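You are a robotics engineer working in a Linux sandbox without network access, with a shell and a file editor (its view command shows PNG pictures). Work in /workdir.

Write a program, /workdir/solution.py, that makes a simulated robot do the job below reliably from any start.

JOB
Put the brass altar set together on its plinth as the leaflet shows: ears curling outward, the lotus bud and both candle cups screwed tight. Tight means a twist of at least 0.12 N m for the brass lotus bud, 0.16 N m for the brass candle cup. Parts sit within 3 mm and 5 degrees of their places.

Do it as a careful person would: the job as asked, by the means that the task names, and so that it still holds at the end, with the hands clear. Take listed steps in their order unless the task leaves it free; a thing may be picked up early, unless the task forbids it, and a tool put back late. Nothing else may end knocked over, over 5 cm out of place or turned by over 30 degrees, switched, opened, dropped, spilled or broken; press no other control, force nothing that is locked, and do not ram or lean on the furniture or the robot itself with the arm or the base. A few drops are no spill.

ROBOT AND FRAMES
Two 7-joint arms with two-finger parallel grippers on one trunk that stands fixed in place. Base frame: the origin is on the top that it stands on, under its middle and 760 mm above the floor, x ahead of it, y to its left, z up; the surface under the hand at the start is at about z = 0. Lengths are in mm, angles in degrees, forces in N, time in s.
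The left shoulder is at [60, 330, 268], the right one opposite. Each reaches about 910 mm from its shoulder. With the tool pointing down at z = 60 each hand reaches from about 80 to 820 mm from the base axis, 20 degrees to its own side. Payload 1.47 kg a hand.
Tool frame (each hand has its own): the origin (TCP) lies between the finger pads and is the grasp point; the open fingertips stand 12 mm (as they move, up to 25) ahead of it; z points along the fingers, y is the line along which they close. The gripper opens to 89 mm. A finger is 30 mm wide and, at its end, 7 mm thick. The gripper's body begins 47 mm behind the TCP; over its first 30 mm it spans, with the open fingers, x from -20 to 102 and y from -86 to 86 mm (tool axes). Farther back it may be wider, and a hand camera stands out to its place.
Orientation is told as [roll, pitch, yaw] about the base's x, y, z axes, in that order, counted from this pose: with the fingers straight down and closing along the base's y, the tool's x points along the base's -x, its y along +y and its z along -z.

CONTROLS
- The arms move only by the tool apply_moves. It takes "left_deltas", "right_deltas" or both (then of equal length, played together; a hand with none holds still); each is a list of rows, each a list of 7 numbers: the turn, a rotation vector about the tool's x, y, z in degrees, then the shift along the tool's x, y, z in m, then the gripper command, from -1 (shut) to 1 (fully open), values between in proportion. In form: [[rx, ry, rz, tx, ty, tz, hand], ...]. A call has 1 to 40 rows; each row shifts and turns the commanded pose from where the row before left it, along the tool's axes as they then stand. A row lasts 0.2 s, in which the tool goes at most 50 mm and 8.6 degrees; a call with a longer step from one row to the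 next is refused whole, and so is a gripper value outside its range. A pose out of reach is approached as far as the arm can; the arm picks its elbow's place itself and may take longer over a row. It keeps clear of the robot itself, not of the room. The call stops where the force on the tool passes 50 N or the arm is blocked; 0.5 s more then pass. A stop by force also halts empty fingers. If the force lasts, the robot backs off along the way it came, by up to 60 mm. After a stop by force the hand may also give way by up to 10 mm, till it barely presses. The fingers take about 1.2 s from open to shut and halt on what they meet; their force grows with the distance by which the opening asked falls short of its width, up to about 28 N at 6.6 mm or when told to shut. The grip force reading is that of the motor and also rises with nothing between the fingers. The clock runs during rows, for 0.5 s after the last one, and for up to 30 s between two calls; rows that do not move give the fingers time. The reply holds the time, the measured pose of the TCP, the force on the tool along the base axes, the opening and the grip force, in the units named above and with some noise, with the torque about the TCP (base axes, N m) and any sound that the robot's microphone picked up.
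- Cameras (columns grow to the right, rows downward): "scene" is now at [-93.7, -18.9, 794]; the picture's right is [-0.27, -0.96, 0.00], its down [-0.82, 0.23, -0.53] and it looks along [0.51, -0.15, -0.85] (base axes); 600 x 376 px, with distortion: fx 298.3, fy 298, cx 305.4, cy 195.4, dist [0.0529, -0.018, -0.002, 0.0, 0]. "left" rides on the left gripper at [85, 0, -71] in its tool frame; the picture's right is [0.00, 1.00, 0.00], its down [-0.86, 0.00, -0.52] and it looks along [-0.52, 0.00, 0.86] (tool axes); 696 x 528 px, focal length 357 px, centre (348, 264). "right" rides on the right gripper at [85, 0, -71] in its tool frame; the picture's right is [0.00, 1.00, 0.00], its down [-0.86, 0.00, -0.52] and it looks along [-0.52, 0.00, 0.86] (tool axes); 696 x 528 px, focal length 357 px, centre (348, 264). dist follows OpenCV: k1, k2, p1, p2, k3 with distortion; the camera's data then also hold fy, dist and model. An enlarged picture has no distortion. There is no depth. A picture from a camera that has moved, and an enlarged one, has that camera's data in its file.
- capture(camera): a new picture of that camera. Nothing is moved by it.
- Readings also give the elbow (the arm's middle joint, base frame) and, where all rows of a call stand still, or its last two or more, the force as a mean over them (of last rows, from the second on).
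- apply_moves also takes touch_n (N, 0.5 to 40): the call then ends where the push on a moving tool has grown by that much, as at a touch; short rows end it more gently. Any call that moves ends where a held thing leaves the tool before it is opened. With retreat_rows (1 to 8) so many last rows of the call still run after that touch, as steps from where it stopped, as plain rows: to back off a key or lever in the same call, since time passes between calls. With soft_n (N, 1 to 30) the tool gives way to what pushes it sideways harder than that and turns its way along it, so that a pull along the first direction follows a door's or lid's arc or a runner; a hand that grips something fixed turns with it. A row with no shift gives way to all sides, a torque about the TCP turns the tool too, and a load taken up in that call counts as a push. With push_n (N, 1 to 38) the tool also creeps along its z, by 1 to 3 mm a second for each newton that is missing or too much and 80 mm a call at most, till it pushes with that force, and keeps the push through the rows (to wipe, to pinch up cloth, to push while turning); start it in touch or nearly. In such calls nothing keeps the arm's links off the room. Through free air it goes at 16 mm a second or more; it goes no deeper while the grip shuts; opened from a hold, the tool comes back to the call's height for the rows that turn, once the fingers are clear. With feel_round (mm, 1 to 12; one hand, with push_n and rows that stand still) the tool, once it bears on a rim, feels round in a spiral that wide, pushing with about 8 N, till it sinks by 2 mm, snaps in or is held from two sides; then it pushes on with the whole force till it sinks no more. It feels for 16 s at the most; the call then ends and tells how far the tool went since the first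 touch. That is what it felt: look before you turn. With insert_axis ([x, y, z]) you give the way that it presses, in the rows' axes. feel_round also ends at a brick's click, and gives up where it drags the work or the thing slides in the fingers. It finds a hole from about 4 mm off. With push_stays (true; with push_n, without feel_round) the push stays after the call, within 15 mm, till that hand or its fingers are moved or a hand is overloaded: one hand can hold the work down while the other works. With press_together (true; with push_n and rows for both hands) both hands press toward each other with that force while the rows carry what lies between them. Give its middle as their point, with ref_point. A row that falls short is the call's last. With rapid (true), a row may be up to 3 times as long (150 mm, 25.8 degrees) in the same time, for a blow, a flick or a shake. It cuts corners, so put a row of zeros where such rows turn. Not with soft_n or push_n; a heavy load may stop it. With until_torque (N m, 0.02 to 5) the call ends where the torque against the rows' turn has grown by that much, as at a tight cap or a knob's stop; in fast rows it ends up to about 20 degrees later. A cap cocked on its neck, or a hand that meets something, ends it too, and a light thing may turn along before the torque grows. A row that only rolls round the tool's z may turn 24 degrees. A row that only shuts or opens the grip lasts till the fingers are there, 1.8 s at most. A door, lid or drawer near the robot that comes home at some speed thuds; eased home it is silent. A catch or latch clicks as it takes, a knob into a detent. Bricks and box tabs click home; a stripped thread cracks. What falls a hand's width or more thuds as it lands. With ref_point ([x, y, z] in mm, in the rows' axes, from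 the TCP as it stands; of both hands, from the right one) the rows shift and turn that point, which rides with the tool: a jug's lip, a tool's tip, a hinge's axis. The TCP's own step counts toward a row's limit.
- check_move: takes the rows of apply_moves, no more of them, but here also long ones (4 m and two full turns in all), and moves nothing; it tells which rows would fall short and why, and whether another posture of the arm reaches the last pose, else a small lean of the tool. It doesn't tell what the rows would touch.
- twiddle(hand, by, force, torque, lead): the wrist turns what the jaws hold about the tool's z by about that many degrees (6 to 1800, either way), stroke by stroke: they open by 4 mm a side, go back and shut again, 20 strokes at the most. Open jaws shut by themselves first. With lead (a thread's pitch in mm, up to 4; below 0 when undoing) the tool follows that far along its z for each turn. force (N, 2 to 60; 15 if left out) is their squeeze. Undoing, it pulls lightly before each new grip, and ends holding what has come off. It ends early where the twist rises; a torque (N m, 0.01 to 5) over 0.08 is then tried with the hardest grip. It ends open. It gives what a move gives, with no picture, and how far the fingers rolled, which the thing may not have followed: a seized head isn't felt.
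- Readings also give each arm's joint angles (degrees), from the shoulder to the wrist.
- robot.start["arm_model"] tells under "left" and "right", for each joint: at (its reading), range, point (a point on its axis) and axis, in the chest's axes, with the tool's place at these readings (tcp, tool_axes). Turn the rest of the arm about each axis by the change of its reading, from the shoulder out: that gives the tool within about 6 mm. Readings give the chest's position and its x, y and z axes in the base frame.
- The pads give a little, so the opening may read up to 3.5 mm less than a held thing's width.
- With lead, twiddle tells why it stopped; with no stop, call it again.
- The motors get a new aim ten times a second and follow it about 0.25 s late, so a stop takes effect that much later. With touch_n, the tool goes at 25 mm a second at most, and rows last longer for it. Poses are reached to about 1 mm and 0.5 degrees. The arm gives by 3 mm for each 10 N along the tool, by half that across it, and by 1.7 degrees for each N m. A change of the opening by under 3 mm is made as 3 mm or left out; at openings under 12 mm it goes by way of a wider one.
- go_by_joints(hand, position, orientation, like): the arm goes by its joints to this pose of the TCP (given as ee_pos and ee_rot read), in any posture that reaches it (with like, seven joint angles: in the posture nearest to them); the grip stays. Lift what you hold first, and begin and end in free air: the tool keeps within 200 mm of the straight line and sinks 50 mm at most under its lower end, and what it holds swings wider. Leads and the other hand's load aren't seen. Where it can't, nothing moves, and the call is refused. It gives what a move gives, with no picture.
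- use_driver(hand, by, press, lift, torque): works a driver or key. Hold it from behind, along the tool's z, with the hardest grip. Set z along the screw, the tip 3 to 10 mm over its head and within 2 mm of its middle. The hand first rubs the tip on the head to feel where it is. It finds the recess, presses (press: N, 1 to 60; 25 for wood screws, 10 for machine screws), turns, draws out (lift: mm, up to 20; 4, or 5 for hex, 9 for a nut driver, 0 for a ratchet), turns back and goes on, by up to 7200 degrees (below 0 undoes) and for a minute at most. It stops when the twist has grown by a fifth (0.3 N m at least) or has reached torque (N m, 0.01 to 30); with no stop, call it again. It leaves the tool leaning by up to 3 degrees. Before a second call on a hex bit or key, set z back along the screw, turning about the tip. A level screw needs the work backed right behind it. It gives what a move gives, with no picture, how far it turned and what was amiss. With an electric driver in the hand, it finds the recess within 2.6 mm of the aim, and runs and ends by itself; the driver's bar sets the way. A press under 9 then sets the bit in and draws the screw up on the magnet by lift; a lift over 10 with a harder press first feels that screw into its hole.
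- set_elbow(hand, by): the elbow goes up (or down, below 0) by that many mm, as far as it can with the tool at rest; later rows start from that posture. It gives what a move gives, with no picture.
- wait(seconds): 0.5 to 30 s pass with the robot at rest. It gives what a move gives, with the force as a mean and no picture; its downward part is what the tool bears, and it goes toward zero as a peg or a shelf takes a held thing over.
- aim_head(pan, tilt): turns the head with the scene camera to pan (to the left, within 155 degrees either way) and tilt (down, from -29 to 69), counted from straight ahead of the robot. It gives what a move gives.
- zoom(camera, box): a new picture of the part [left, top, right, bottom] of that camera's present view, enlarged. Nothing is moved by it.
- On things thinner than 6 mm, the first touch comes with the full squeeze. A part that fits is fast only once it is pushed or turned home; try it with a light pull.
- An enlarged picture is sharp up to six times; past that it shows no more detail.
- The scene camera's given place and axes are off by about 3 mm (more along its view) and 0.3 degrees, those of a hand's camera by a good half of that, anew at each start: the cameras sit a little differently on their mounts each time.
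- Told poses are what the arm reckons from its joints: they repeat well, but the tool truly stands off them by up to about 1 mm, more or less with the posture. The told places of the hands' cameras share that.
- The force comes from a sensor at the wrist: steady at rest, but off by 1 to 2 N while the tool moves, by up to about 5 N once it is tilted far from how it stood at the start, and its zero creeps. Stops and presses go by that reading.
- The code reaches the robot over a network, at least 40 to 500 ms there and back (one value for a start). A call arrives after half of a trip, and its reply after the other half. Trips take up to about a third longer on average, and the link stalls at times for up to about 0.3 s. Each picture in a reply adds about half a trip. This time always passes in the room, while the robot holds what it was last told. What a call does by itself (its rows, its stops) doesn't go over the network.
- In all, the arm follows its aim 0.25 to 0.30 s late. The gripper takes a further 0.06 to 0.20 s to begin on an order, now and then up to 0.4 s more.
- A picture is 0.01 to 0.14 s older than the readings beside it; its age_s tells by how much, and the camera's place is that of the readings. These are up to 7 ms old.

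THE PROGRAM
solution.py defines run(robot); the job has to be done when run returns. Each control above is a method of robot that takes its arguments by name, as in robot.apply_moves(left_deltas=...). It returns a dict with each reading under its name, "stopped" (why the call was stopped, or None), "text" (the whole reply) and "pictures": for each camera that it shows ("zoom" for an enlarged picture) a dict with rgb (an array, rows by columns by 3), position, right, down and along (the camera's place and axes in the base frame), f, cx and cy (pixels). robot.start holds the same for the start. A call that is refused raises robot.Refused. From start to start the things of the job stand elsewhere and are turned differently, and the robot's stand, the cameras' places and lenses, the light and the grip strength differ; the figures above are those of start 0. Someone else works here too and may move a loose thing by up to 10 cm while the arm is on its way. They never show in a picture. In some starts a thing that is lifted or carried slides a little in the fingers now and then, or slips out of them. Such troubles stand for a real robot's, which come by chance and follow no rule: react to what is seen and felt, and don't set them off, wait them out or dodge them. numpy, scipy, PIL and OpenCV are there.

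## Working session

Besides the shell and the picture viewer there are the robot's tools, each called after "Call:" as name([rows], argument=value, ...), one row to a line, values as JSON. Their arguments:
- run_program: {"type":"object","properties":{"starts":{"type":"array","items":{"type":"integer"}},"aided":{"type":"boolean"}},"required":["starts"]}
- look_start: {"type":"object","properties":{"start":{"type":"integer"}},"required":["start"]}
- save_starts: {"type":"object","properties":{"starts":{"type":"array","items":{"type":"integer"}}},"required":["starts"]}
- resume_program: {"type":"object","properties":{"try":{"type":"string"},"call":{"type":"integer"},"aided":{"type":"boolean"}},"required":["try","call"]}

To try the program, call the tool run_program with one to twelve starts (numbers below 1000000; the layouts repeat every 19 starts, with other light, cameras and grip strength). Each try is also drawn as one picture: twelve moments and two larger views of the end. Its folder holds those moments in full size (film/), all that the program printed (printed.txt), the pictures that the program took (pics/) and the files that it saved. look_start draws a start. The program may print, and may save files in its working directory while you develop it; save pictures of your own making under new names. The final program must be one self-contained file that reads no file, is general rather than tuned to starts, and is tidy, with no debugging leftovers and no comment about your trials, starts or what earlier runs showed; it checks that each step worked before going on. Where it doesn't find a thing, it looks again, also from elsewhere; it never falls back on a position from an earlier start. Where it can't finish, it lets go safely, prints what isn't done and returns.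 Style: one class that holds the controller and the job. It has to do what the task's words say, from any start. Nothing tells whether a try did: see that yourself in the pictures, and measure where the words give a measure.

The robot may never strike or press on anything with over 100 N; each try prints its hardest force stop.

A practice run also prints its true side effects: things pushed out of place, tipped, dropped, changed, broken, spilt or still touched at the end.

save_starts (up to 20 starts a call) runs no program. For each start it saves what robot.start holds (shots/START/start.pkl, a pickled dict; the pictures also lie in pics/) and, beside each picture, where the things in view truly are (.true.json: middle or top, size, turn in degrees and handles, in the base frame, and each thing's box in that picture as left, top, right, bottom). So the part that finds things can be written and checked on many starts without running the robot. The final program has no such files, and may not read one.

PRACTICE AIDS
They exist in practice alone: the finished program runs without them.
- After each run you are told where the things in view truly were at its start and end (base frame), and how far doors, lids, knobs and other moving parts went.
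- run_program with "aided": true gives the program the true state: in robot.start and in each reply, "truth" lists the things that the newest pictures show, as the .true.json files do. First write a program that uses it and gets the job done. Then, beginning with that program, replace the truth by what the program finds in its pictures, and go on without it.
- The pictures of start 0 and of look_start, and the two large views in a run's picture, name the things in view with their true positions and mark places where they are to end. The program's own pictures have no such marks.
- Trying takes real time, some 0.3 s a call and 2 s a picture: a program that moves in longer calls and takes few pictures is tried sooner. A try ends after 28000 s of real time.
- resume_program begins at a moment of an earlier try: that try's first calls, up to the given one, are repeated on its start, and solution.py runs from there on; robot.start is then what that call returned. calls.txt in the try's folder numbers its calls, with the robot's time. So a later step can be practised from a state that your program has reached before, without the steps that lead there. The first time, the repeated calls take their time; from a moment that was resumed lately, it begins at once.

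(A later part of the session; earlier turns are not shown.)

```bash
cd /workdir; cat src/p2_vision.py
```

```text
# ---------------------------------------------------------------- pictures

def camera_pose(picture):
    pose = shift(*picture['position'])
    pose[:3, :3] = Rotation.from_matrix(np.transpose([picture[k] for k in ('right', 'down', 'along')])).as_matrix()
    return pose


def view_of(picture, correction):
    told = camera_pose(picture)
    return Record(told=told, pose=told @ correction, f=picture['f'],
                  centre=np.array([picture['cx'], picture['cy']]) - 0.5,
                  rgb=cv2.GaussianBlur(np.asarray(picture['rgb'], np.float32), (0, 0), 0.8))


def project(view, points):
    local = moved(inv(view.pose), points)
    return view.centre + view.f * local[..., :2] / np.maximum(local[..., 2:], 1)


def inside(view, pixels, margin=0):
    return ((pixels >= margin) & (pixels <= np.array(view.rgb.shape[1::-1]) - 1 - margin)).all(-1)


def sample(image, pixels):
    return cv2.remap(np.asarray(image, np.float32), pixels.astype(np.float32), None, cv2.INTER_LINEAR)


def fill(image, pixels, value=1):
    hull = cv2.convexHull(np.round(np.clip(pixels, -2000, 2000) * 8).astype(np.int32))
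    cv2.fillConvexPoly(image, hull, value, shift=3)


def silhouette(view, things, grow=0):
    mask = np.zeros(view.rgb.shape[:2], np.uint8)
    for thing in things:
        for piece in thing.shape.pieces:
            fill(mask, project(view, moved(thing.pose, piece)))
    return cv2.dilate(mask, np.ones((2 * grow + 1, 2 * grow + 1), np.uint8)) > 0


def tones(rgb):
    """Redness, yellowness and brightness, as logarithms."""
    red, green, blue = np.moveaxis(np.log(rgb + 6), -1, 0)
    return red - green, green - blue, (red + green + blue) / 3


def table_tone(views):
    """The commonest pale colour in these views: the table under this light and camera."""
    red, yellow, bright = tones(np.vstack([view.rgb[::4, ::4].reshape(-1, 3) for view in views]))
    pale = bright > np.median(bright) - 0.4
    green, warm = (yellow - red)[pale], (yellow + red)[pale]
    level = np.percentile(green, 75)
    for _ in range(5):
        near = abs(green - level) < 0.03
        level = np.median(green[near])
    return (np.median(warm[near]) - level) / 2, (np.median(warm[near]) + level) / 2


def materials(view, table):
    """Masks of what each pixel is made of."""
    red, yellow, bright = tones(view.rgb)
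    red, yellow = red - table[0], yellow - table[1]
    bare = (abs(cv2.blur(yellow - red, (3, 3))) < 0.045) & (abs(yellow + red) < 0.25)
    bare &= bright > np.percentile(bright, 75) - 0.8
    brass = (yellow > 0.36) & (red > 0.26 * yellow) & (yellow - red > 0.17)
    brass |= ndimage.binary_dilation(brass, np.ones((3, 3))) & (yellow > 0.22) & (yellow - red > 0.1)
    wood = (red > 0.17) & (yellow > 0.17) & (abs(yellow - red) < 0.15)
    return {'table': ndimage.binary_opening(bare, np.ones((5, 5))),
            'brass': ndimage.binary_fill_holes(brass) & ~ndimage.binary_opening(bare, np.ones((9, 9))),
            'wood': ndimage.binary_opening(wood, np.ones((3, 3))),
            'rosewood': (red - yellow > 0.14) & (red > 0.17) & (yellow < 0.2)}


# ---------------------------------------------------------------- measuring by edges

def along_loop(view, loop, spacing):
    """Points along a closed line, with the picture's normals that point out of it."""
    pixels = project(view, loop)
    sides = np.roll(pixels, -1, 0) - pixels
    ends = np.r_[0, np.cumsum(norm(sides, axis=1))]
    at = np.arange(spacing / 2, ends[-1], spacing)
    side = np.searchsorted(ends, at) - 1
    share = ((at - ends[side]) / np.diff(ends)[side])[:, None]
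    normals = sides[:, ::-1] * (1, -1)
    return (loop[side] * (1 - share) + np.roll(loop, -1, 0)[side] * share,
            unit(normals[side]) * np.sign((normals * pixels).sum()))


def outline(view, thing, others):
    """The visible edges of a thing: points, normals in the picture, and which are rims."""
    eye, shape = view.pose[:3, 3], thing.shape
    spacing = max(3, view.f / norm(middle_of(thing) - eye) * min(shape.radius / 30, 2))
    loops = [moved(thing.pose, piece) for piece in shape.pieces]
    loops = [p[cv2.convexHull(project(view, p).astype(np.float32), returnPoints=False)[:, 0]] for p in loops]
    rims = [moved(thing.pose, rim) for rim in shape.rims] if tilt_of(thing.pose) < 30 else []
    lines = [along_loop(view, loop, spacing) for loop in loops + rims]
    points, normals = (np.vstack(part) for part in zip(*lines))
    rim = np.concatenate([np.full(len(line[0]), i >= len(loops)) for i, line in enumerate(lines)])
    keep = inside(view, project(view, points), 6)
    if shape.material != 'brass':
        keep &= moved(inv(thing.pose), points)[:, 2] > shape.points[:, 2].max() - 0.1
    out = normals @ view.pose[:3, :2].T
    for step in (0.2, 1.0):
        keep[keep] = rim[keep] | np.isinf(first_hit(thing, eye, (points + step * out)[keep]))
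    keep[keep & rim] = first_hit(thing, eye, points[keep & rim]) > 0.99
    for other in others:
        beyond = first_hit(other, eye, (points + 1.2 * out)[keep])
        before = first_hit(other, eye, (points - 0.8 * out)[keep])
        alike = other.shape.material == shape.material
        keep[keep] = (before > 0.995) & np.where(alike & ~rim[keep], np.isinf(beyond), beyond > 0.995)
    return points[keep], normals[keep], rim[keep]


def edges(view, thing, others, reach):
    """Searches a view for the thing's edges within reach of where they should be.

    Gives the model's points, the normals of the planes through the camera and the edges
    found, each point's distance from its plane, and whether an edge was found at all.
    """
    points, normals, rim = outline(view, thing, others)
    if not len(points):
        return points, points, np.zeros(0), np.zeros(0, bool)
    eye = view.pose[:3, 3]
    span = max(reach * view.f / norm(points.mean(0) - eye), 2.5)
    step = max(span / 14, 0.7)
    offsets = np.arange(-int(span / step) - 5, int(span / step) + 6) * step
    pixels = project(view, points)
    lines = pixels[:, None] + offsets[:, None] * normals[:, None]
    across = normals[:, None, ::-1] * (1, -1) * max(step, 1.2)
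    limit = np.array(view.rgb.shape[1::-1]) - 1
    colours = sum(sample(view.rgb, np.clip(lines + k * across, 0, limit)) for k in (-1, 0, 1)) / 3
    slope = norm(colours[:, 5:-3] - colours[:, 3:-5], axis=-1)
    red, yellow, bright = tones(colours)
    tone = {'brass': yellow, 'rosewood': red - yellow, 'wood': red}[thing.shape.material]
    tone = np.where(rim[:, None], -bright, tone)
    score = slope * np.clip((tone[:, :-8] - tone[:, 8:] - 0.03) * 4, 0, 1)
    row, best = np.arange(len(points)), score[:, 1:-1].argmax(1) + 1
    low, peak, high = (slope[row, best + k] for k in (-1, 0, 1))
    between = np.clip((low - high) / np.minimum(2 * (low - 2 * peak + high), -1e-3), -1, 1)
    found = (pixels + (offsets[best + 4] + between * step)[:, None] * normals - view.centre) / view.f
    planes = unit(np.c_[normals, -(normals * found).sum(1)]) @ view.pose[:3, :3].T
    return points, planes, ((points - eye) * planes).sum(1), score[row, best] > 1.5


def leverage(points, planes, frame):
    """How the distances from the planes change with a small twist in a frame."""
    planes = planes @ frame[:3, :3]
    return np.c_[planes, np.radians(np.cross(moved(inv(frame), points), planes))]


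def robust_step(slopes, gaps, weights, sofar, spread, scale):
    """The change of parameters that closes the gaps, with outliers played down."""
    step = np.zeros(len(spread))
    for width in scale * np.array([4, 3, 2, 1.5, 1, 1, 1]):
        weighted = slopes.T * weights / (1 + ((gaps + slopes @ step) / width) ** 2) ** 2
        step = np.linalg.solve(weighted @ slopes + np.diag(spread ** -2.0), -weighted @ gaps - sofar / spread ** 2)
    return step


def fit(thing, views, others, spread, frame=None, reaches=(6, 4, 2, 1, 1)):
    """Fits a thing's pose to its edges; spread is how far each of its six freedoms may be off.

    Gives the pose, the share of the visible outline that lies on an edge, and how many
    points of the outline are visible.
    """
    frame = shift(*middle_of(thing)) if frame is None else frame
    trial, total = thing_of(thing.kind, thing.pose), np.zeros(6)
    for reach in reaches:
        seen = [edges(view, trial, others + view.blinds, reach) for view in views]
        points, planes, gaps, found = (np.concatenate(part) for part in zip(*seen))
        if found.sum() < 8:
            return Record(pose=thing.pose, match=0.0, count=len(found))
        slopes = leverage(points, planes, frame @ twist(total))
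        step = robust_step(slopes, gaps, found * 3000 / max(found.sum(), 100), total, np.array(spread), reach / 4)
        total += step
        trial.pose = frame @ twist(total) @ inv(frame) @ thing.pose
    tolerance = 0.3 + 0.5 * norm(middle_of(trial) - views[0].pose[:3, 3]) / views[0].f
    return Record(pose=trial.pose, match=np.mean(found & (abs(gaps + slopes @ step) < tolerance)), count=len(found))


def fit_camera(views, things):
    """Finds how a camera sits off its told place, from views of the same standing things."""
    spread = np.r_[3, 3, 3, 0.3, 0.3, 0.3, np.tile([9, 9, 0.15, 0.02, 0.02, 5], len(things)),
                   np.tile([0.25, 0.25, 0.25, 0.02, 0.02, 0.02], len(views))]
    total = np.zeros((len(spread) // 6, 6))
    starts = [(shift(*middle_of(thing)), thing.pose) for thing in things]
    for reach in (8, 5, 3, 2, 1, 1):
        rows = []
        for (i, thing), (j, view) in product(enumerate(things, 1), enumerate(views, 1 + len(things))):
            others = [other for other in things if other is not thing] + view.blinds
            points, planes, gaps, found = edges(view, thing, others, reach)
            slopes = np.zeros((len(points), len(total), 6))
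            slopes[:, i] = leverage(points, planes, starts[i - 1][0])
            slopes[:, 0] = slopes[:, j] = -leverage(points, planes, view.pose)
            rows.append((slopes.reshape(-1, total.size), gaps, found * 8.0))
        total += robust_step(*map(np.concatenate, zip(*rows)), total.ravel(), spread, reach / 3).reshape(-1, 6)
        for thing, (frame, pose), six in zip(things, starts, total[1:]):
            thing.pose = frame @ twist(six) @ inv(frame) @ pose
        for view, six in zip(views, total[1 + len(things):]):
            view.pose = view.told @ twist(total[0]) @ twist(six)
    return twist(total[0])


# ---------------------------------------------------------------- finding things

CELL = 2.0
CORNER = np.array([-400.0, -1200.0])
CELLS = (1000, 800)


def cell_of(points):
    return (np.asarray(points)[..., :2] - CORNER) / CELL


def level_grid(z, every=1):
    """The points of the map at a height, as rows along y by columns along x."""
    y, x = np.mgrid[:CELLS[0]:every, :CELLS[1]:every] * CELL
    return np.dstack([x + CORNER[0], y + CORNER[1], np.full(x.shape, z)])


def shadow(view, kind, pose):
    """The cells of the table that a thing hides from a camera, and the corner of that patch."""
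    eye, shape = view.pose[:3, 3], SHAPES[kind]
    points = moved(pose, shape.points)
    cells = cell_of(eye + (points - eye) * eye[2] / np.maximum(eye[2] - points[:, 2:], eye[2] / 4))
    corner = np.floor(cells.min(0)).astype(int)
    size = np.ceil(cells.max(0)).astype(int) - corner + 1
    patch = np.zeros(size[::-1] * 4, np.uint8)
    for part in np.split(cells - corner, np.cumsum([len(piece) for piece in shape.pieces[:-1]])):
        fill(patch, part * 4 + 1.5, 255)
    return cv2.resize(patch, size, interpolation=cv2.INTER_AREA) / np.float32(255), corner


def cut(image, corner, size):
    return cv2.getRectSubPix(image, tuple(map(int, size)), tuple(map(float, corner + (np.array(size) - 1) / 2)))


def slide(views, maps, kind, pose, reach):
    """Slides a thing over the table to where its silhouettes cover the most evidence."""
    cells = int(reach / CELL)
    gains = 0
    for view, evidence in zip(views, maps):
        patch, corner = shadow(view, kind, pose)
        window = cut(evidence, corner - cells, np.array(patch.shape[::-1]) + 2 * cells)
        gains = gains + cv2.matchTemplate(window, patch, cv2.TM_CCORR)
    row, column = np.unravel_index(gains.argmax(), gains.shape)
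    return gains.max(), shift((column - cells) * CELL, (row - cells) * CELL, 0) @ pose


def yaws_of(kind, rest):
    if kind in ROUND and rest[0] % 180 == 0:
        return [0]
    whole = 180 if rest[0] % 180 == 0 else 360
    return np.linspace(0, whole, int(np.radians(whole) * SHAPES[kind].radius / 8), endpoint=False)


def best_guess(views, maps, kinds, at, reach):
    """The kind and resting pose that explain the most of the evidence near a place."""
    options = []
    for kind, rest in ((kind, rest) for kind in kinds for rest in RESTS[kind]):
        shadows = [shadow(view, kind, resting(kind, rest, 0, at)) for view in views]
        margin = int((reach + SHAPES[kind].radius / 2) / CELL)
        there = sum((cut(evidence, corner - margin, np.array(patch.shape[::-1]) + 2 * margin) > 0).sum()
                    for evidence, (patch, corner) in zip(maps, shadows))
        area = sum(patch.sum() for patch, _ in shadows)
        if there > 0.35 * area:
            options.append((area, kind, rest))
    best = Record(gain=0)
    for area, kind, rest in sorted(options, reverse=True):
        if area < best.gain:
            break
        poses = (resting(kind, rest, yaw, at) for yaw in yaws_of(kind, rest))
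        pose = max((slide(views[:3], maps[:3], kind, pose, reach) for pose in poses), key=lambda found: found[0])[1]
        pivot = shift(*moved(pose, SHAPES[kind].middle))
        poses = (pivot @ turn(0, 0, k * 150 / SHAPES[kind].radius) @ inv(pivot) @ pose for k in (0, -1, 1, -2, 2))
        gain, pose = max((slide(views, maps, kind, pose, 10) for pose in poses), key=lambda found: found[0])
        shadows = [shadow(view, kind, pose) for view in views]
        seen = sum((patch * (cut(evidence, corner, patch.shape[::-1]) != 0)).sum()
                   for evidence, (patch, corner) in zip(maps, shadows))
        if gain > max(best.gain, 0.55 * seen) and seen > 0.45 * area:
            best = Record(gain=gain, thing=thing_of(kind, pose))
    return best


def evidence_for(view, material, known):
    """Per pixel: above 0 for unexplained material, below 0 for anything else, 0 where nothing is seen."""
    masks = view.materials
    picture = np.select([masks[material], masks['table'], masks['brass']], [1, -1, 0], -0.8)
    picture[view.blind | silhouette(view, [thing for thing in known if thing.shape.material == material], 3)] = 0
    return picture.astype(np.float32)


def detect(views, known, wanted, ground):
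    """Finds the wanted things, all of one material, where the known ones explain nothing."""
    groups, found, tried = [look_alikes(kind) for kind in wanted], [], set()
    pixels = [project(view, level_grid(0)) for view in views]
    levels = [[project(view, level_grid(z, 2)) for view in views] for z in (8, 38)]
    while groups:
        pictures = [evidence_for(view, SHAPES[wanted[0]].material, known + found) for view in views]
        maps = [sample(picture, at) for picture, at in zip(pictures, pixels)]
        spots = False
        for level in levels:
            votes = np.array([sample(picture, at) for picture, at in zip(pictures, level)])
            ayes = (votes > 0.5).sum(0)
            spots = spots | (ayes >= min(2, len(views))) & (ayes > 0.45 * (votes != 0).sum(0)) & (votes.min(0) > -0.95)
        kinds, guesses = sorted(set(sum(groups, ()))), []
        for rows, columns in ndimage.find_objects(ndimage.label(spots)[0]):
            ends = (columns.start, rows.start), (columns.stop, rows.stop)
            low, high = (np.array(ends) - 0.5) * 2 * CELL + CORNER
            if ends in tried or (high - low).max() < 0.4 * min(SHAPES[kind].radius for kind in kinds):
                continue
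            shares = [np.mean(cut(evidence, cell_of(low).round() - 8, (high - low) / CELL + 16) != 0) for evidence in maps]
            use = [i for i in np.argsort(shares)[::-1][:5] if shares[i] > 0.5 * max(shares)]
            at = (low + high) / 2
            guess = best_guess([views[i] for i in use], [maps[i] for i in use], kinds, (*at, ground(at)),
                               (high - low).max() / 2 + 12)
            if guess.gain:
                guesses.append(guess)
            else:
                tried.add(ends)
        fresh = []
        for guess in sorted(guesses, key=lambda g: -g.gain):
            apart = all(norm(middle_of(guess.thing) - middle_of(other)) > other.shape.radius + 25 for other in fresh)
            if apart and look_alikes(guess.thing.kind) in groups:
                groups.remove(look_alikes(guess.thing.kind))
                fresh.append(guess.thing)
        if not fresh:
            break
        found += fresh
    return found


def resting_spread(thing):
    """How far a resting thing may be off in x, y, z and turned about them."""
    upright = abs(thing.pose[2, 2]) > 0.98
    if upright:
        return 8, 8, 0.2, 0.1, 0.1, 0.01 if thing.kind in ROUND else 6
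    return 8, 8, 0.4, 2, 2, 15


def identify(views, guess, others, level):
    """Tells a thing from its look-alikes and finds how it rests, from close views."""
    results = []
    at = (*middle_of(guess)[:2], level)
    for kind in look_alikes(guess.kind):
        for rest in RESTS[kind]:
            if len(look_alikes(kind)) == 1:
                poses = [guess.pose] * (rest == RESTS[kind][0])
            else:
                poses = [resting(kind, rest, yaw, at) for yaw in yaws_of(kind, rest)[::2]]
            for pose in poses:
                trial = thing_of(kind, pose)
                result = fit(trial, views, others, resting_spread(trial), reaches=(9, 7, 5, 3, 2, 1, 1))
                results.append(Record(kind=kind, **vars(result)))
    return max(results, key=lambda result: result.match)


def support(views, thing, others):
    """The share of a thing's visible silhouette that has its colour; None where little is visible."""
    agree = visible = whole = 0
    for view in views:
        mask = silhouette(view, [thing])
        whole = max(whole, shadow(view, thing.kind, thing.pose)[0].sum() * (CELL * view.f / view.pose[2, 3]) ** 2 / 2)
        if mask.any():
            mask &= ~view.blind & ~silhouette(view, [other for other in others if other.shape.material == 'brass'])
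            own = view.materials[thing.shape.material]
            bare = view.materials['table'] | view.materials['rosewood'] | view.materials['wood']
            agree += (mask & own).sum()
            visible += (mask & (own | bare)).sum()
    return agree / visible if visible > 0.3 * whole else None


def carve(views, things):
    """A map of how high unknown things may stand: space seen against the bare table is free."""
    marks = []
    for view in views:
        free = view.materials['table'] | silhouette(view, things, 9)
        marks.append(np.where(view.blind, 0, np.where(ndimage.binary_closing(free, np.ones((5, 5))) | free, -9, 1)))
    heights = unknown = 0
    for z in range(0, 300, 10):
        votes = np.array([sample(mark, project(view, level_grid(z, 4))) for view, mark in zip(views, marks)])
        solid_here = votes.min(0) > -4
        if z == 0:
            unknown = solid_here & (votes.max(0) > 0.5)
        heights = np.where(unknown & solid_here & ((heights == z) | ((votes > 0.5).sum(0) > 2)), z + 10, heights)
    return np.roll(np.kron(heights, np.ones((4, 4))), (-2, -2), (0, 1)).astype(np.float32)
```

```bash
cd /workdir; cat tmp/base.py; cat dev/t1.py; cat dev/t2.py; cat solution.py | head -150
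```

```text
import numpy as np, cv2, pickle, time
from scipy.spatial.transform import Rotation as Rot
R0=np.diag([-1.,1.,-1.])
def rot_of(rpy): return Rot.from_euler('xyz',rpy,degrees=True).as_matrix()@R0
def rpy_of(R): return Rot.from_matrix(R@R0.T).as_euler('xyz',degrees=True)
def unit(v): v=np.asarray(v,float); return v/np.linalg.norm(v)
class B:
    def __init__(s,robot):
        s.r=robot; s.st=dict(robot.start); s.grip={'left':1.,'right':1.}; s.n=0
    def up(s,o): s.st.update({k:v for k,v in o.items()}); return o
    def pose(s,h): return np.array(s.st[h+'_ee_pos'],float), rot_of(s.st[h+'_ee_rot'])
    def rows(s,h,p,R,step=45,astep=8,grip=None):
        p0,Ra=s.pose(h); p=np.asarray(p,float)
        if R is None: R=Ra
        if grip is not None: s.grip[h]=grip
        rv=Rot.from_matrix(Ra.T@R).as_rotvec(degrees=True)
        n=int(max(1,np.ceil(np.linalg.norm(p-p0)/step),np.ceil(np.linalg.norm(rv)/astep)))
        out=[];Rc=Ra
        for i in range(n):
            d=Rc.T@(p-p0)/n/1000
            out.append([*(rv/n),*d,s.grip[h]]); Rc=Rc@Rot.from_rotvec(rv/n,degrees=True).as_matrix()
        return [[float(x) for x in r] for r in out]
    def move(s,h,p,R=None,step=45,astep=8,grip=None,**k):
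        rows=s.rows(h,p,R,step,astep,grip)
        for i in range(0,len(rows),40):
            o=s.up(s.r.apply_moves(**{h+'_deltas':rows[i:i+40]},**k))
        return o
    def save(s,pic,name):
        cv2.imwrite(name+'.png',pic['rgb'][...,::-1])
        pickle.dump({k:v for k,v in pic.items() if k!='rgb'},open(name+'.pkl','wb'))
CT=np.array([[0,1,0],[-0.8568,0,-0.5156],[-0.5156,0,0.8568]]).T
CP=np.array([85.,0,-71])
def view_pose(c,az,el,dist):
    "camera looks at c, heading az, elevation el"
    a,e=np.radians(az),np.radians(el)
    al=np.array([np.cos(a)*np.cos(e),np.sin(a)*np.cos(e),-np.sin(e)])
    right=np.array([-np.sin(a),np.cos(a),0]); down=np.cross(al,right)
    R=np.array([right,down,al]).T@CT.T
    return np.asarray(c)-al*dist-R@CP,R
def proj(pic,P):
    d=np.asarray(P,float)-pic['position']
    z=d@pic['along']
    return np.stack([pic['cx']+pic['f']*(d@pic['right'])/z,pic['cy']+pic['f']*(d@pic['down'])/z],-1)
def cam_of(p,R):
    A=R@CT
    return dict(position=p+R@CP,right=A[:,0],down=A[:,1],along=A[:,2],f=357.3,cx=348.,cy=264.)
def zoom_at(b,h,c,half):
    cam=cam_of(*b.pose(h)); u=proj(cam,c); z=(np.asarray(c)-cam['position'])@cam['along']
    hh=max(44,half*357.3/z); hw=hh*696/528
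    x=np.clip(u[0],hw,696-hw); y=np.clip(u[1],hh,528-hh)
    return b.r.zoom(camera=h,box=[float(x-hw),float(y-hh),float(x+hw),float(y+hh)])
def Rz(a): return Rot.from_euler('z',a,degrees=True).as_matrix()
def Ry(a): return Rot.from_euler('y',a,degrees=True).as_matrix()
def tool(yaw,lean=0): return Rz(yaw)@Ry(-lean)@R0   # lean>0: fingers point toward heading
def tip(w): return 12+np.sqrt(55**2-(35.465-(89-w)/2)**2)-42.04
def cmd(w): return float(np.clip(w/89*2-1,-1,1))
class Arm:
    def __init__(s,m,chest):
        s.at=np.array(m['at']);s.rng=np.array(m['range']);s.pt=np.array(m['point'])+chest;s.ax=np.array(m['axis']);s.ax/=np.linalg.norm(s.ax,axis=1)[:,None]
        s.tcp=np.array(m['tcp'])+chest;s.R=np.array(m['tool_axes']).T
    def fk(s,q):
        R=np.eye(3);t=np.zeros(3);P=[];A=[]
        for i in range(7):
            P.append(R@s.pt[i]+t);A.append(R@s.ax[i])
            Q=cv2.Rodrigues(s.ax[i]*np.radians(q[i]-s.at[i]))[0]
            t=t+R@(s.pt[i]-Q@s.pt[i]);R=R@Q
        return R@s.tcp+t,R@s.R,np.array(P),np.array(A)
    def ik(s,p,R,q):
        q=np.array(q,float)
        for _ in range(100):
            a,B,P,A=s.fk(q)
            e=np.r_[(p-a)/300,Rot.from_matrix(R@B.T).as_rotvec()]
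            J=np.vstack([np.cross(A,a-P).T/300,A.T]); Ji=J.T@np.linalg.inv(J@J.T+1e-4*np.eye(6))
            g=np.zeros(7);g[2]=-np.radians(q[2])
            d=np.degrees(Ji@e+(np.eye(7)-Ji@J)@g*.5); q+=d*min(1,15/abs(d).max())
        q[6]=(q[6]+180)%360-180
        return q,np.linalg.norm(e)
class B2(B):
    def __init__(s,robot):
        super().__init__(robot)
        s.arm={h:Arm(robot.start['arm_model'][h],np.array(robot.start['chest position'])) for h in('left','right')}
    def log(s,h,tag=''):
        t=s.st; print(f"[{tag}] t={t['t']} {h[0]} p={t[h+'_ee_pos']} r={t[h+'_ee_rot']} F={t[h+'_wrist_force']} T={t[h+'_wrist_torque']} w={t[h+'_opening']} g={t[h+'_grasp_force']} q={[round(x) for x in t[h+'_joint angles']]} stop={t['stopped']}", [l for l in t['text'].split('\n') if not l.startswith(('left','right','chest','head','t:'))])
    def jump(s,h,p,R):
        a=s.arm[h];p=np.array(p,float);az=np.degrees(np.arctan2(*(p-a.pt[0])[1::-1]))*a.ax[0][2]
        q,e=a.ik(p,R,[az,0,0,100,0,80,0])
        s.up(s.r.go_by_joints(hand=h,position=list(map(float,p)),orientation=list(map(float,rpy_of(R))),like=list(map(float,q))));s.log(h,'jump')
    def g(s,h,w,n=1):
        s.grip[h]=cmd(w); s.up(s.r.apply_moves(**{h+'_deltas':[[0,0,0,0,0,0,s.grip[h]]]*n}));s.log(h,'grip')
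    def go(s,h,p,R=None,tag='go',**k): s.move(h,p,R,**k); s.log(h,tag)
    def dz(s,h,d,tag='dz',**k): s.go(h,s.pose(h)[0]+[0,0,d],None,tag,**k)
    def snap(s,name,h=None):
        if h: s.save(s.r.capture(camera=h)['pictures'][h],name+'_'+h)
    def watch(s,name,c,half=60,h='left'):
        o=zoom_at(s,h,c,half); s.save(o['pictures']['zoom'],name); 
        print('   truth',name,[(t['name'][6:],t['centre'],t['yaw'],t['tilt']) for t in o.get('truth',[]) if np.linalg.norm(np.array(t['centre'][:2])-c[:2])<30])
import sys,glob,pickle,time
exec(open('/workdir/src/p1_geometry.py').read()+open('/workdir/src/p2_vision.py').read())
np.set_printoptions(precision=2,suppress=True,linewidth=200)
def load(f,corr=np.eye(4),w=89):
    p=pickle.load(open(f[:-4]+'.pkl','rb')); p['rgb']=cv2.imread(f)[...,::-1]; v=view_of(p,corr); v.hand=h=p['hand']; v.truth=p['truth']
    T=shift(*p['st'][h+'_ee_pos']); T[:3,:3]=Rotation.from_euler('xyz',p['st'][h+'_ee_rot'],degrees=True).as_matrix(); v.tool=T@turn(0,180,0)
    v.blinds=[Record(shape=hand_shape(round(p['st'][h+'_opening'])).fingers,pose=v.tool)]
    v.blind=silhouette(v,v.blinds,8); v.blind[-30:]=True
    return v
def survey(d):
    V=[load(f) for f in sorted(glob.glob(d+'/sv?.png'))]
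    for h in('left','right'):
        t=table_tone([v for v in V if v.hand==h])
        for v in V:
            if v.hand==h: v.materials=materials(v,t)
    return V
if __name__=='__main__':
  ims=[]
  for d in sys.argv[1:]:
    t0=time.time(); V=survey(d); T=pickle.load(open(d+'/truth.pkl','rb')); K=[]
    K+=detect(V,K,['plinth'],lambda a:0)
    fit_camera([load(f) for f in sorted(glob.glob(d+'/cal?.png'))]+[v for v in V if v.hand=='right'],K); p=K[0].pose
    fit_camera([v for v in V if v.hand=='left'],K)
    for v in V:
        if v.hand=='left': v.pose=p@inv(K[0].pose)@v.pose
    K[0].pose=p
    K+=detect(V,K,['block'],lambda a:0)
    B=K[-1]; best=max(([thing_of('ear',B.pose@turn(0,0,a)@shift(x,0,6)) for x in(25.7,-39.3)] for a in(0,180)),key=lambda E:sum(support(V,e,[]) or 0 for e in E)); K+=best
    K+=detect(V,K,['censer','lid','bud']+['candlestick','pan','cup']*2,lambda a:0)
    out=[]
    for k in K:
        m=middle_of(k); t=min(T,key=lambda t:norm(t['centre']-m)); e=norm(t['centre']-m); s=support(V,k,[o for o in K if o is not k])
        out.append(f"{k.kind[:3]}{e:.0f}"+('' if k.kind in t['name'] and e<6 else '!!'+t['name']+str(tilt_of(k.pose).round())))
    H=carve(V,K)
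    print(d[-2:],len(K),f'{time.time()-t0:.0f}s',*out)
    im=cv2.applyColorMap(np.clip(H*.85,0,255).astype(np.uint8),cv2.COLORMAP_JET)
    for k in K:
        for p in k.shape.pieces: fill(im,cell_of(moved(k.pose,p)),(255,255,255) if k.shape.material=='brass' else (0,0,0))
    ims.append(im[150:850,130:700][::-1])
    for i in (4,5):
        m=V[i].materials; im=V[i].rgb[...,::-1].astype(np.uint8)//2; im[m['table']]+=np.uint8([0,60,0]); im[m['brass']]+=np.uint8([0,120,120]); im[m['rosewood']]+=np.uint8([0,0,120]); im[m['wood']]+=np.uint8([120,0,120]); im[V[i].blind]+=np.uint8([60,0,0])
        sl=silhouette(V[i],K); im[sl^ndimage.binary_dilation(sl)]=255; cv2.imwrite(f'/workdir/tmp/m{d[-2:]}_{i}.png',im)
  while len(ims)%4: ims.append(ims[0]*0)
  cv2.imwrite('/workdir/tmp/a.png',cv2.resize(np.vstack([np.hstack(ims[i:i+4]) for i in range(0,len(ims),4)]),None,fx=.75,fy=.75,interpolation=cv2.INTER_AREA))
from t1 import *
def draw(v,things,reach=1):
    im=np.clip(v.rgb[...,::-1]*1.5,0,255).astype(np.uint8).copy()
    for t in things:
        P,pl,g,f=edges(v,t,[o for o in things if o is not t]+v.blinds,reach)
        for q,a,b in zip(project(v,P),g,f): cv2.circle(im,tuple(np.round(q*16).astype(int)),20,(0,0,255) if not b else (0,255,0) if abs(a)<.2 else (255,255,0) if a<0 else (255,0,255),-1,cv2.LINE_AA,4)
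    return im
def grid(ims,n,s):
    while len(ims)%n: ims.append(ims[0]*0)
    cv2.imwrite('/workdir/tmp/a.png',cv2.resize(np.vstack([np.hstack(ims[i:i+n]) for i in range(0,len(ims),n)]),None,fx=s,fy=s,interpolation=cv2.INTER_AREA))
six=lambda T: np.r_[T[:3,3],turn_of(T)]
if __name__=='__main__':
  ims=[]
  for d in sys.argv[1:]:
    V=survey(d); P=detect(V,[],['plinth'],lambda a:0); t0=time.time()
    C=[load(f) for f in sorted(glob.glob(d+'/cal?.png'))]; W=[load(f) for f in sorted(glob.glob(d+'/wide?.png'))]
    c=fit_camera(C,P); print(d[-2:],six(c),six(P[0].pose),f'{time.time()-t0:.1f}s', 'mount',np.mean([six(inv(v.tool)@v.told) for v in C],0),np.std([six(inv(v.tool)@v.told) for v in C],0))
    A=C+W+[v for v in V if v.hand=='right']
    c=fit_camera(A,P); print('  ',six(c),six(P[0].pose),np.std([six(inv(v.told@c)@v.pose) for v in A],0))
    for name,S in (('cal',C),('wide',W)):
      acc={}
      for v in S:
        Q,pl,g,f=edges(v,P[0],v.blinds,1.5); Q=moved(inv(P[0].pose),Q)
        for q,a,b in zip(Q,g,f):
            if b: acc.setdefault('low' if q[2]<31 else 'long' if abs(q[1])>49.5 else 'end' if abs(q[0])>164 else 'round' if abs(q[0])>50 else 'rx' if abs(q[0])>28.5 else 'ry',[]).append(a)
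      print('     ',name,{k:np.percentile(a,[25,50,75]) for k,a in sorted(acc.items())})
    ims+=[draw(v,P) for v in (C[0],C[5],W[1])]
  grid(ims[:6],3,.9)
import numpy as np, cv2, pickle, time
from scipy.spatial.transform import Rotation as Rot
R0=np.diag([-1.,1.,-1.])
def rot_of(rpy): return Rot.from_euler('xyz',rpy,degrees=True).as_matrix()@R0
def rpy_of(R): return Rot.from_matrix(R@R0.T).as_euler('xyz',degrees=True)
def unit(v): v=np.asarray(v,float); return v/np.linalg.norm(v)
class B:
    def __init__(s,robot):
        s.r=robot; s.st=dict(robot.start); s.grip={'left':1.,'right':1.}; s.n=0
    def up(s,o): s.st.update({k:v for k,v in o.items()}); return o
    def pose(s,h): return np.array(s.st[h+'_ee_pos'],float), rot_of(s.st[h+'_ee_rot'])
    def rows(s,h,p,R,step=45,astep=8,grip=None):
        p0,Ra=s.pose(h); p=np.asarray(p,float)
        if R is None: R=Ra
        if grip is not None: s.grip[h]=grip
        rv=Rot.from_matrix(Ra.T@R).as_rotvec(degrees=True)
        n=int(max(1,np.ceil(np.linalg.norm(p-p0)/step),np.ceil(np.linalg.norm(rv)/astep)))
        out=[];Rc=Ra
        for i in range(n):
            d=Rc.T@(p-p0)/n/1000
            out.append([*(rv/n),*d,s.grip[h]]); Rc=Rc@Rot.from_rotvec(rv/n,degrees=True).as_matrix()
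        return [[float(x) for x in r] for r in out]
    def move(s,h,p,R=None,step=45,astep=8,grip=None,**k):
        rows=s.rows(h,p,R,step,astep,grip)
        for i in range(0,len(rows),40):
            o=s.up(s.r.apply_moves(**{h+'_deltas':rows[i:i+40]},**k))
        return o
    def save(s,pic,name):
        cv2.imwrite(name+'.png',pic['rgb'][...,::-1])
        pickle.dump({k:v for k,v in pic.items() if k!='rgb'},open(name+'.pkl','wb'))
CT=np.array([[0,1,0],[-0.8568,0,-0.5156],[-0.5156,0,0.8568]]).T
CP=np.array([85.,0,-71])
def view_pose(c,az,el,dist):
    "camera looks at c, heading az, elevation el"
    a,e=np.radians(az),np.radians(el)
    al=np.array([np.cos(a)*np.cos(e),np.sin(a)*np.cos(e),-np.sin(e)])
    right=np.array([-np.sin(a),np.cos(a),0]); down=np.cross(al,right)
    R=np.array([right,down,al]).T@CT.T
    return np.asarray(c)-al*dist-R@CP,R
def proj(pic,P):
    d=np.asarray(P,float)-pic['position']
    z=d@pic['along']
    return np.stack([pic['cx']+pic['f']*(d@pic['right'])/z,pic['cy']+pic['f']*(d@pic['down'])/z],-1)
def cam_of(p,R):
    A=R@CT
    return dict(position=p+R@CP,right=A[:,0],down=A[:,1],along=A[:,2],f=357.3,cx=348.,cy=264.)
def zoom_at(b,h,c,half):
    cam=cam_of(*b.pose(h)); u=proj(cam,c); z=(np.asarray(c)-cam['position'])@cam['along']
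    hh=max(44,half*357.3/z); hw=hh*696/528
    x=np.clip(u[0],hw,696-hw); y=np.clip(u[1],hh,528-hh)
    return b.r.zoom(camera=h,box=[float(x-hw),float(y-hh),float(x+hw),float(y+hh)])
def Rz(a): return Rot.from_euler('z',a,degrees=True).as_matrix()
def Ry(a): return Rot.from_euler('y',a,degrees=True).as_matrix()
def tool(yaw,lean=0): return Rz(yaw)@Ry(-lean)@R0   # lean>0: fingers point toward heading
def tip(w): return 12+np.sqrt(55**2-(35.465-(89-w)/2)**2)-42.04
def cmd(w): return float(np.clip(w/89*2-1,-1,1))
class Arm:
    def __init__(s,m,chest):
        s.at=np.array(m['at']);s.rng=np.array(m['range']);s.pt=np.array(m['point'])+chest;s.ax=np.array(m['axis']);s.ax/=np.linalg.norm(s.ax,axis=1)[:,None]
        s.tcp=np.array(m['tcp'])+chest;s.R=np.array(m['tool_axes']).T
    def fk(s,q):
        R=np.eye(3);t=np.zeros(3);P=[];A=[]
        for i in range(7):
            P.append(R@s.pt[i]+t);A.append(R@s.ax[i])
            Q=cv2.Rodrigues(s.ax[i]*np.radians(q[i]-s.at[i]))[0]
            t=t+R@(s.pt[i]-Q@s.pt[i]);R=R@Q
        return R@s.tcp+t,R@s.R,np.array(P),np.array(A)
    def ik(s,p,R,q):
        q=np.array(q,float)
        for _ in range(100):
            a,B,P,A=s.fk(q)
            e=np.r_[(p-a)/300,Rot.from_matrix(R@B.T).as_rotvec()]
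            J=np.vstack([np.cross(A,a-P).T/300,A.T]); Ji=J.T@np.linalg.inv(J@J.T+1e-4*np.eye(6))
            g=np.zeros(7);g[2]=-np.radians(q[2])
            d=np.degrees(Ji@e+(np.eye(7)-Ji@J)@g*.5); q+=d*min(1,15/abs(d).max())
        q[6]=(q[6]+180)%360-180
        return q,np.linalg.norm(e)
class B2(B):
    def __init__(s,robot):
        super().__init__(robot)
        s.arm={h:Arm(robot.start['arm_model'][h],np.array(robot.start['chest position'])) for h in('left','right')}
    def log(s,h,tag=''):
        t=s.st; print(f"[{tag}] t={t['t']} {h[0]} p={t[h+'_ee_pos']} r={t[h+'_ee_rot']} F={t[h+'_wrist_force']} T={t[h+'_wrist_torque']} w={t[h+'_opening']} g={t[h+'_grasp_force']} q={[round(x) for x in t[h+'_joint angles']]} stop={t['stopped']}", [l for l in t['text'].split('\n') if not l.startswith(('left','right','chest','head','t:'))])
    def jump(s,h,p,R):
        a=s.arm[h];p=np.array(p,float);az=np.degrees(np.arctan2(*(p-a.pt[0])[1::-1]))*a.ax[0][2]
        q,e=a.ik(p,R,[az,0,0,100,0,80,0])
        s.up(s.r.go_by_joints(hand=h,position=list(map(float,p)),orientation=list(map(float,rpy_of(R))),like=list(map(float,q))));s.log(h,'jump')
    def g(s,h,w,n=1):
        s.grip[h]=cmd(w); s.up(s.r.apply_moves(**{h+'_deltas':[[0,0,0,0,0,0,s.grip[h]]]*n}));s.log(h,'grip')
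    def go(s,h,p,R=None,tag='go',**k): s.move(h,p,R,**k); s.log(h,tag)
    def dz(s,h,d,tag='dz',**k): s.go(h,s.pose(h)[0]+[0,0,d],None,tag,**k)
    def snap(s,name,h=None):
        if h: s.save(s.r.capture(camera=h)['pictures'][h],name+'_'+h)
    def watch(s,name,c,half=60,h='left'):
        o=zoom_at(s,h,c,half); s.save(o['pictures']['zoom'],name); 
        print('   truth',name,[(t['name'][6:],t['centre'],t['yaw'],t['tilt']) for t in o.get('truth',[]) if np.linalg.norm(np.array(t['centre'][:2])-c[:2])<30])
def run(robot):
    b=B2(robot); log=b.log; b.log=lambda *a:None
    def keep(o,h,name):
        b.save({**list(o['pictures'].values())[0],'truth':o['truth'],'hand':h,'st':{k:v for k,v in b.st.items() if k not in('pictures','truth')}},name)
    for h in ('left','right'): p=b.pose(h)[0]; b.move(h,[p[0],p[1],430])
    h='right'; H=np.array([380,-380,250.])
    b.jump(h,H,tool(180))
    b.jump('left',*view_pose(H+[0,0,70],-70,0,450))
    for k,(y,w) in enumerate(((200,89),(110,89),(110,58),(110,25),(110,6))):
        b.move(h,H,tool(y)); b.g(h,w); keep(zoom_at(b,'left',H+[0,0,90],130),'left',f'hand{k}'); keep(robot.capture(camera=h),h,f'own{k}')
    b.g(h,89)
    b.jump('left',[210,590,420],tool(240))
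    b.jump(h,*view_pose([0,0,200],160,15,480)); keep(robot.capture(camera=h),h,'pole0')
    b.jump(h,*view_pose([0,0,450],160,5,480)); keep(robot.capture(camera=h),h,'pole1')
    E=np.array([217,79,0])+Rz(-60)[:,0]*25.7
    b.jump(h,E+[0,0,330],tool(240))
    for k,y in enumerate((120,165,210,255,300,345,390)):
        b.move(h,E+[0,0,150],tool(y)); keep(zoom_at(b,h,E+[0,0,40],55),h,f'ear{k}')
    b.move(h,E+[0,0,150],tool(300),grip=cmd(25)); b.move(h,E+[0,0,60],tool(300),step=10); b.g(h,0); log(h,'grip')
    keep(zoom_at(b,h,E+[0,0,40],45),h,'eargrip')
    b.dz(h,25,step=3); log(h,'lift'); b.dz(h,60); keep(zoom_at(b,h,b.pose(h)[0]-[0,0,20],45),h,'earheld')
    H=np.array([200,-20,160.]); b.move(h,H,tool(300))
    b.jump('left',*view_pose(H-[0,0,20],-100,20,260))
    for k,y in enumerate((350,305,260,215,170)):
        b.move(h,H,tool(y)); keep(zoom_at(b,'left',H-[0,0,15],45),'left',f'tenon{k}')
```

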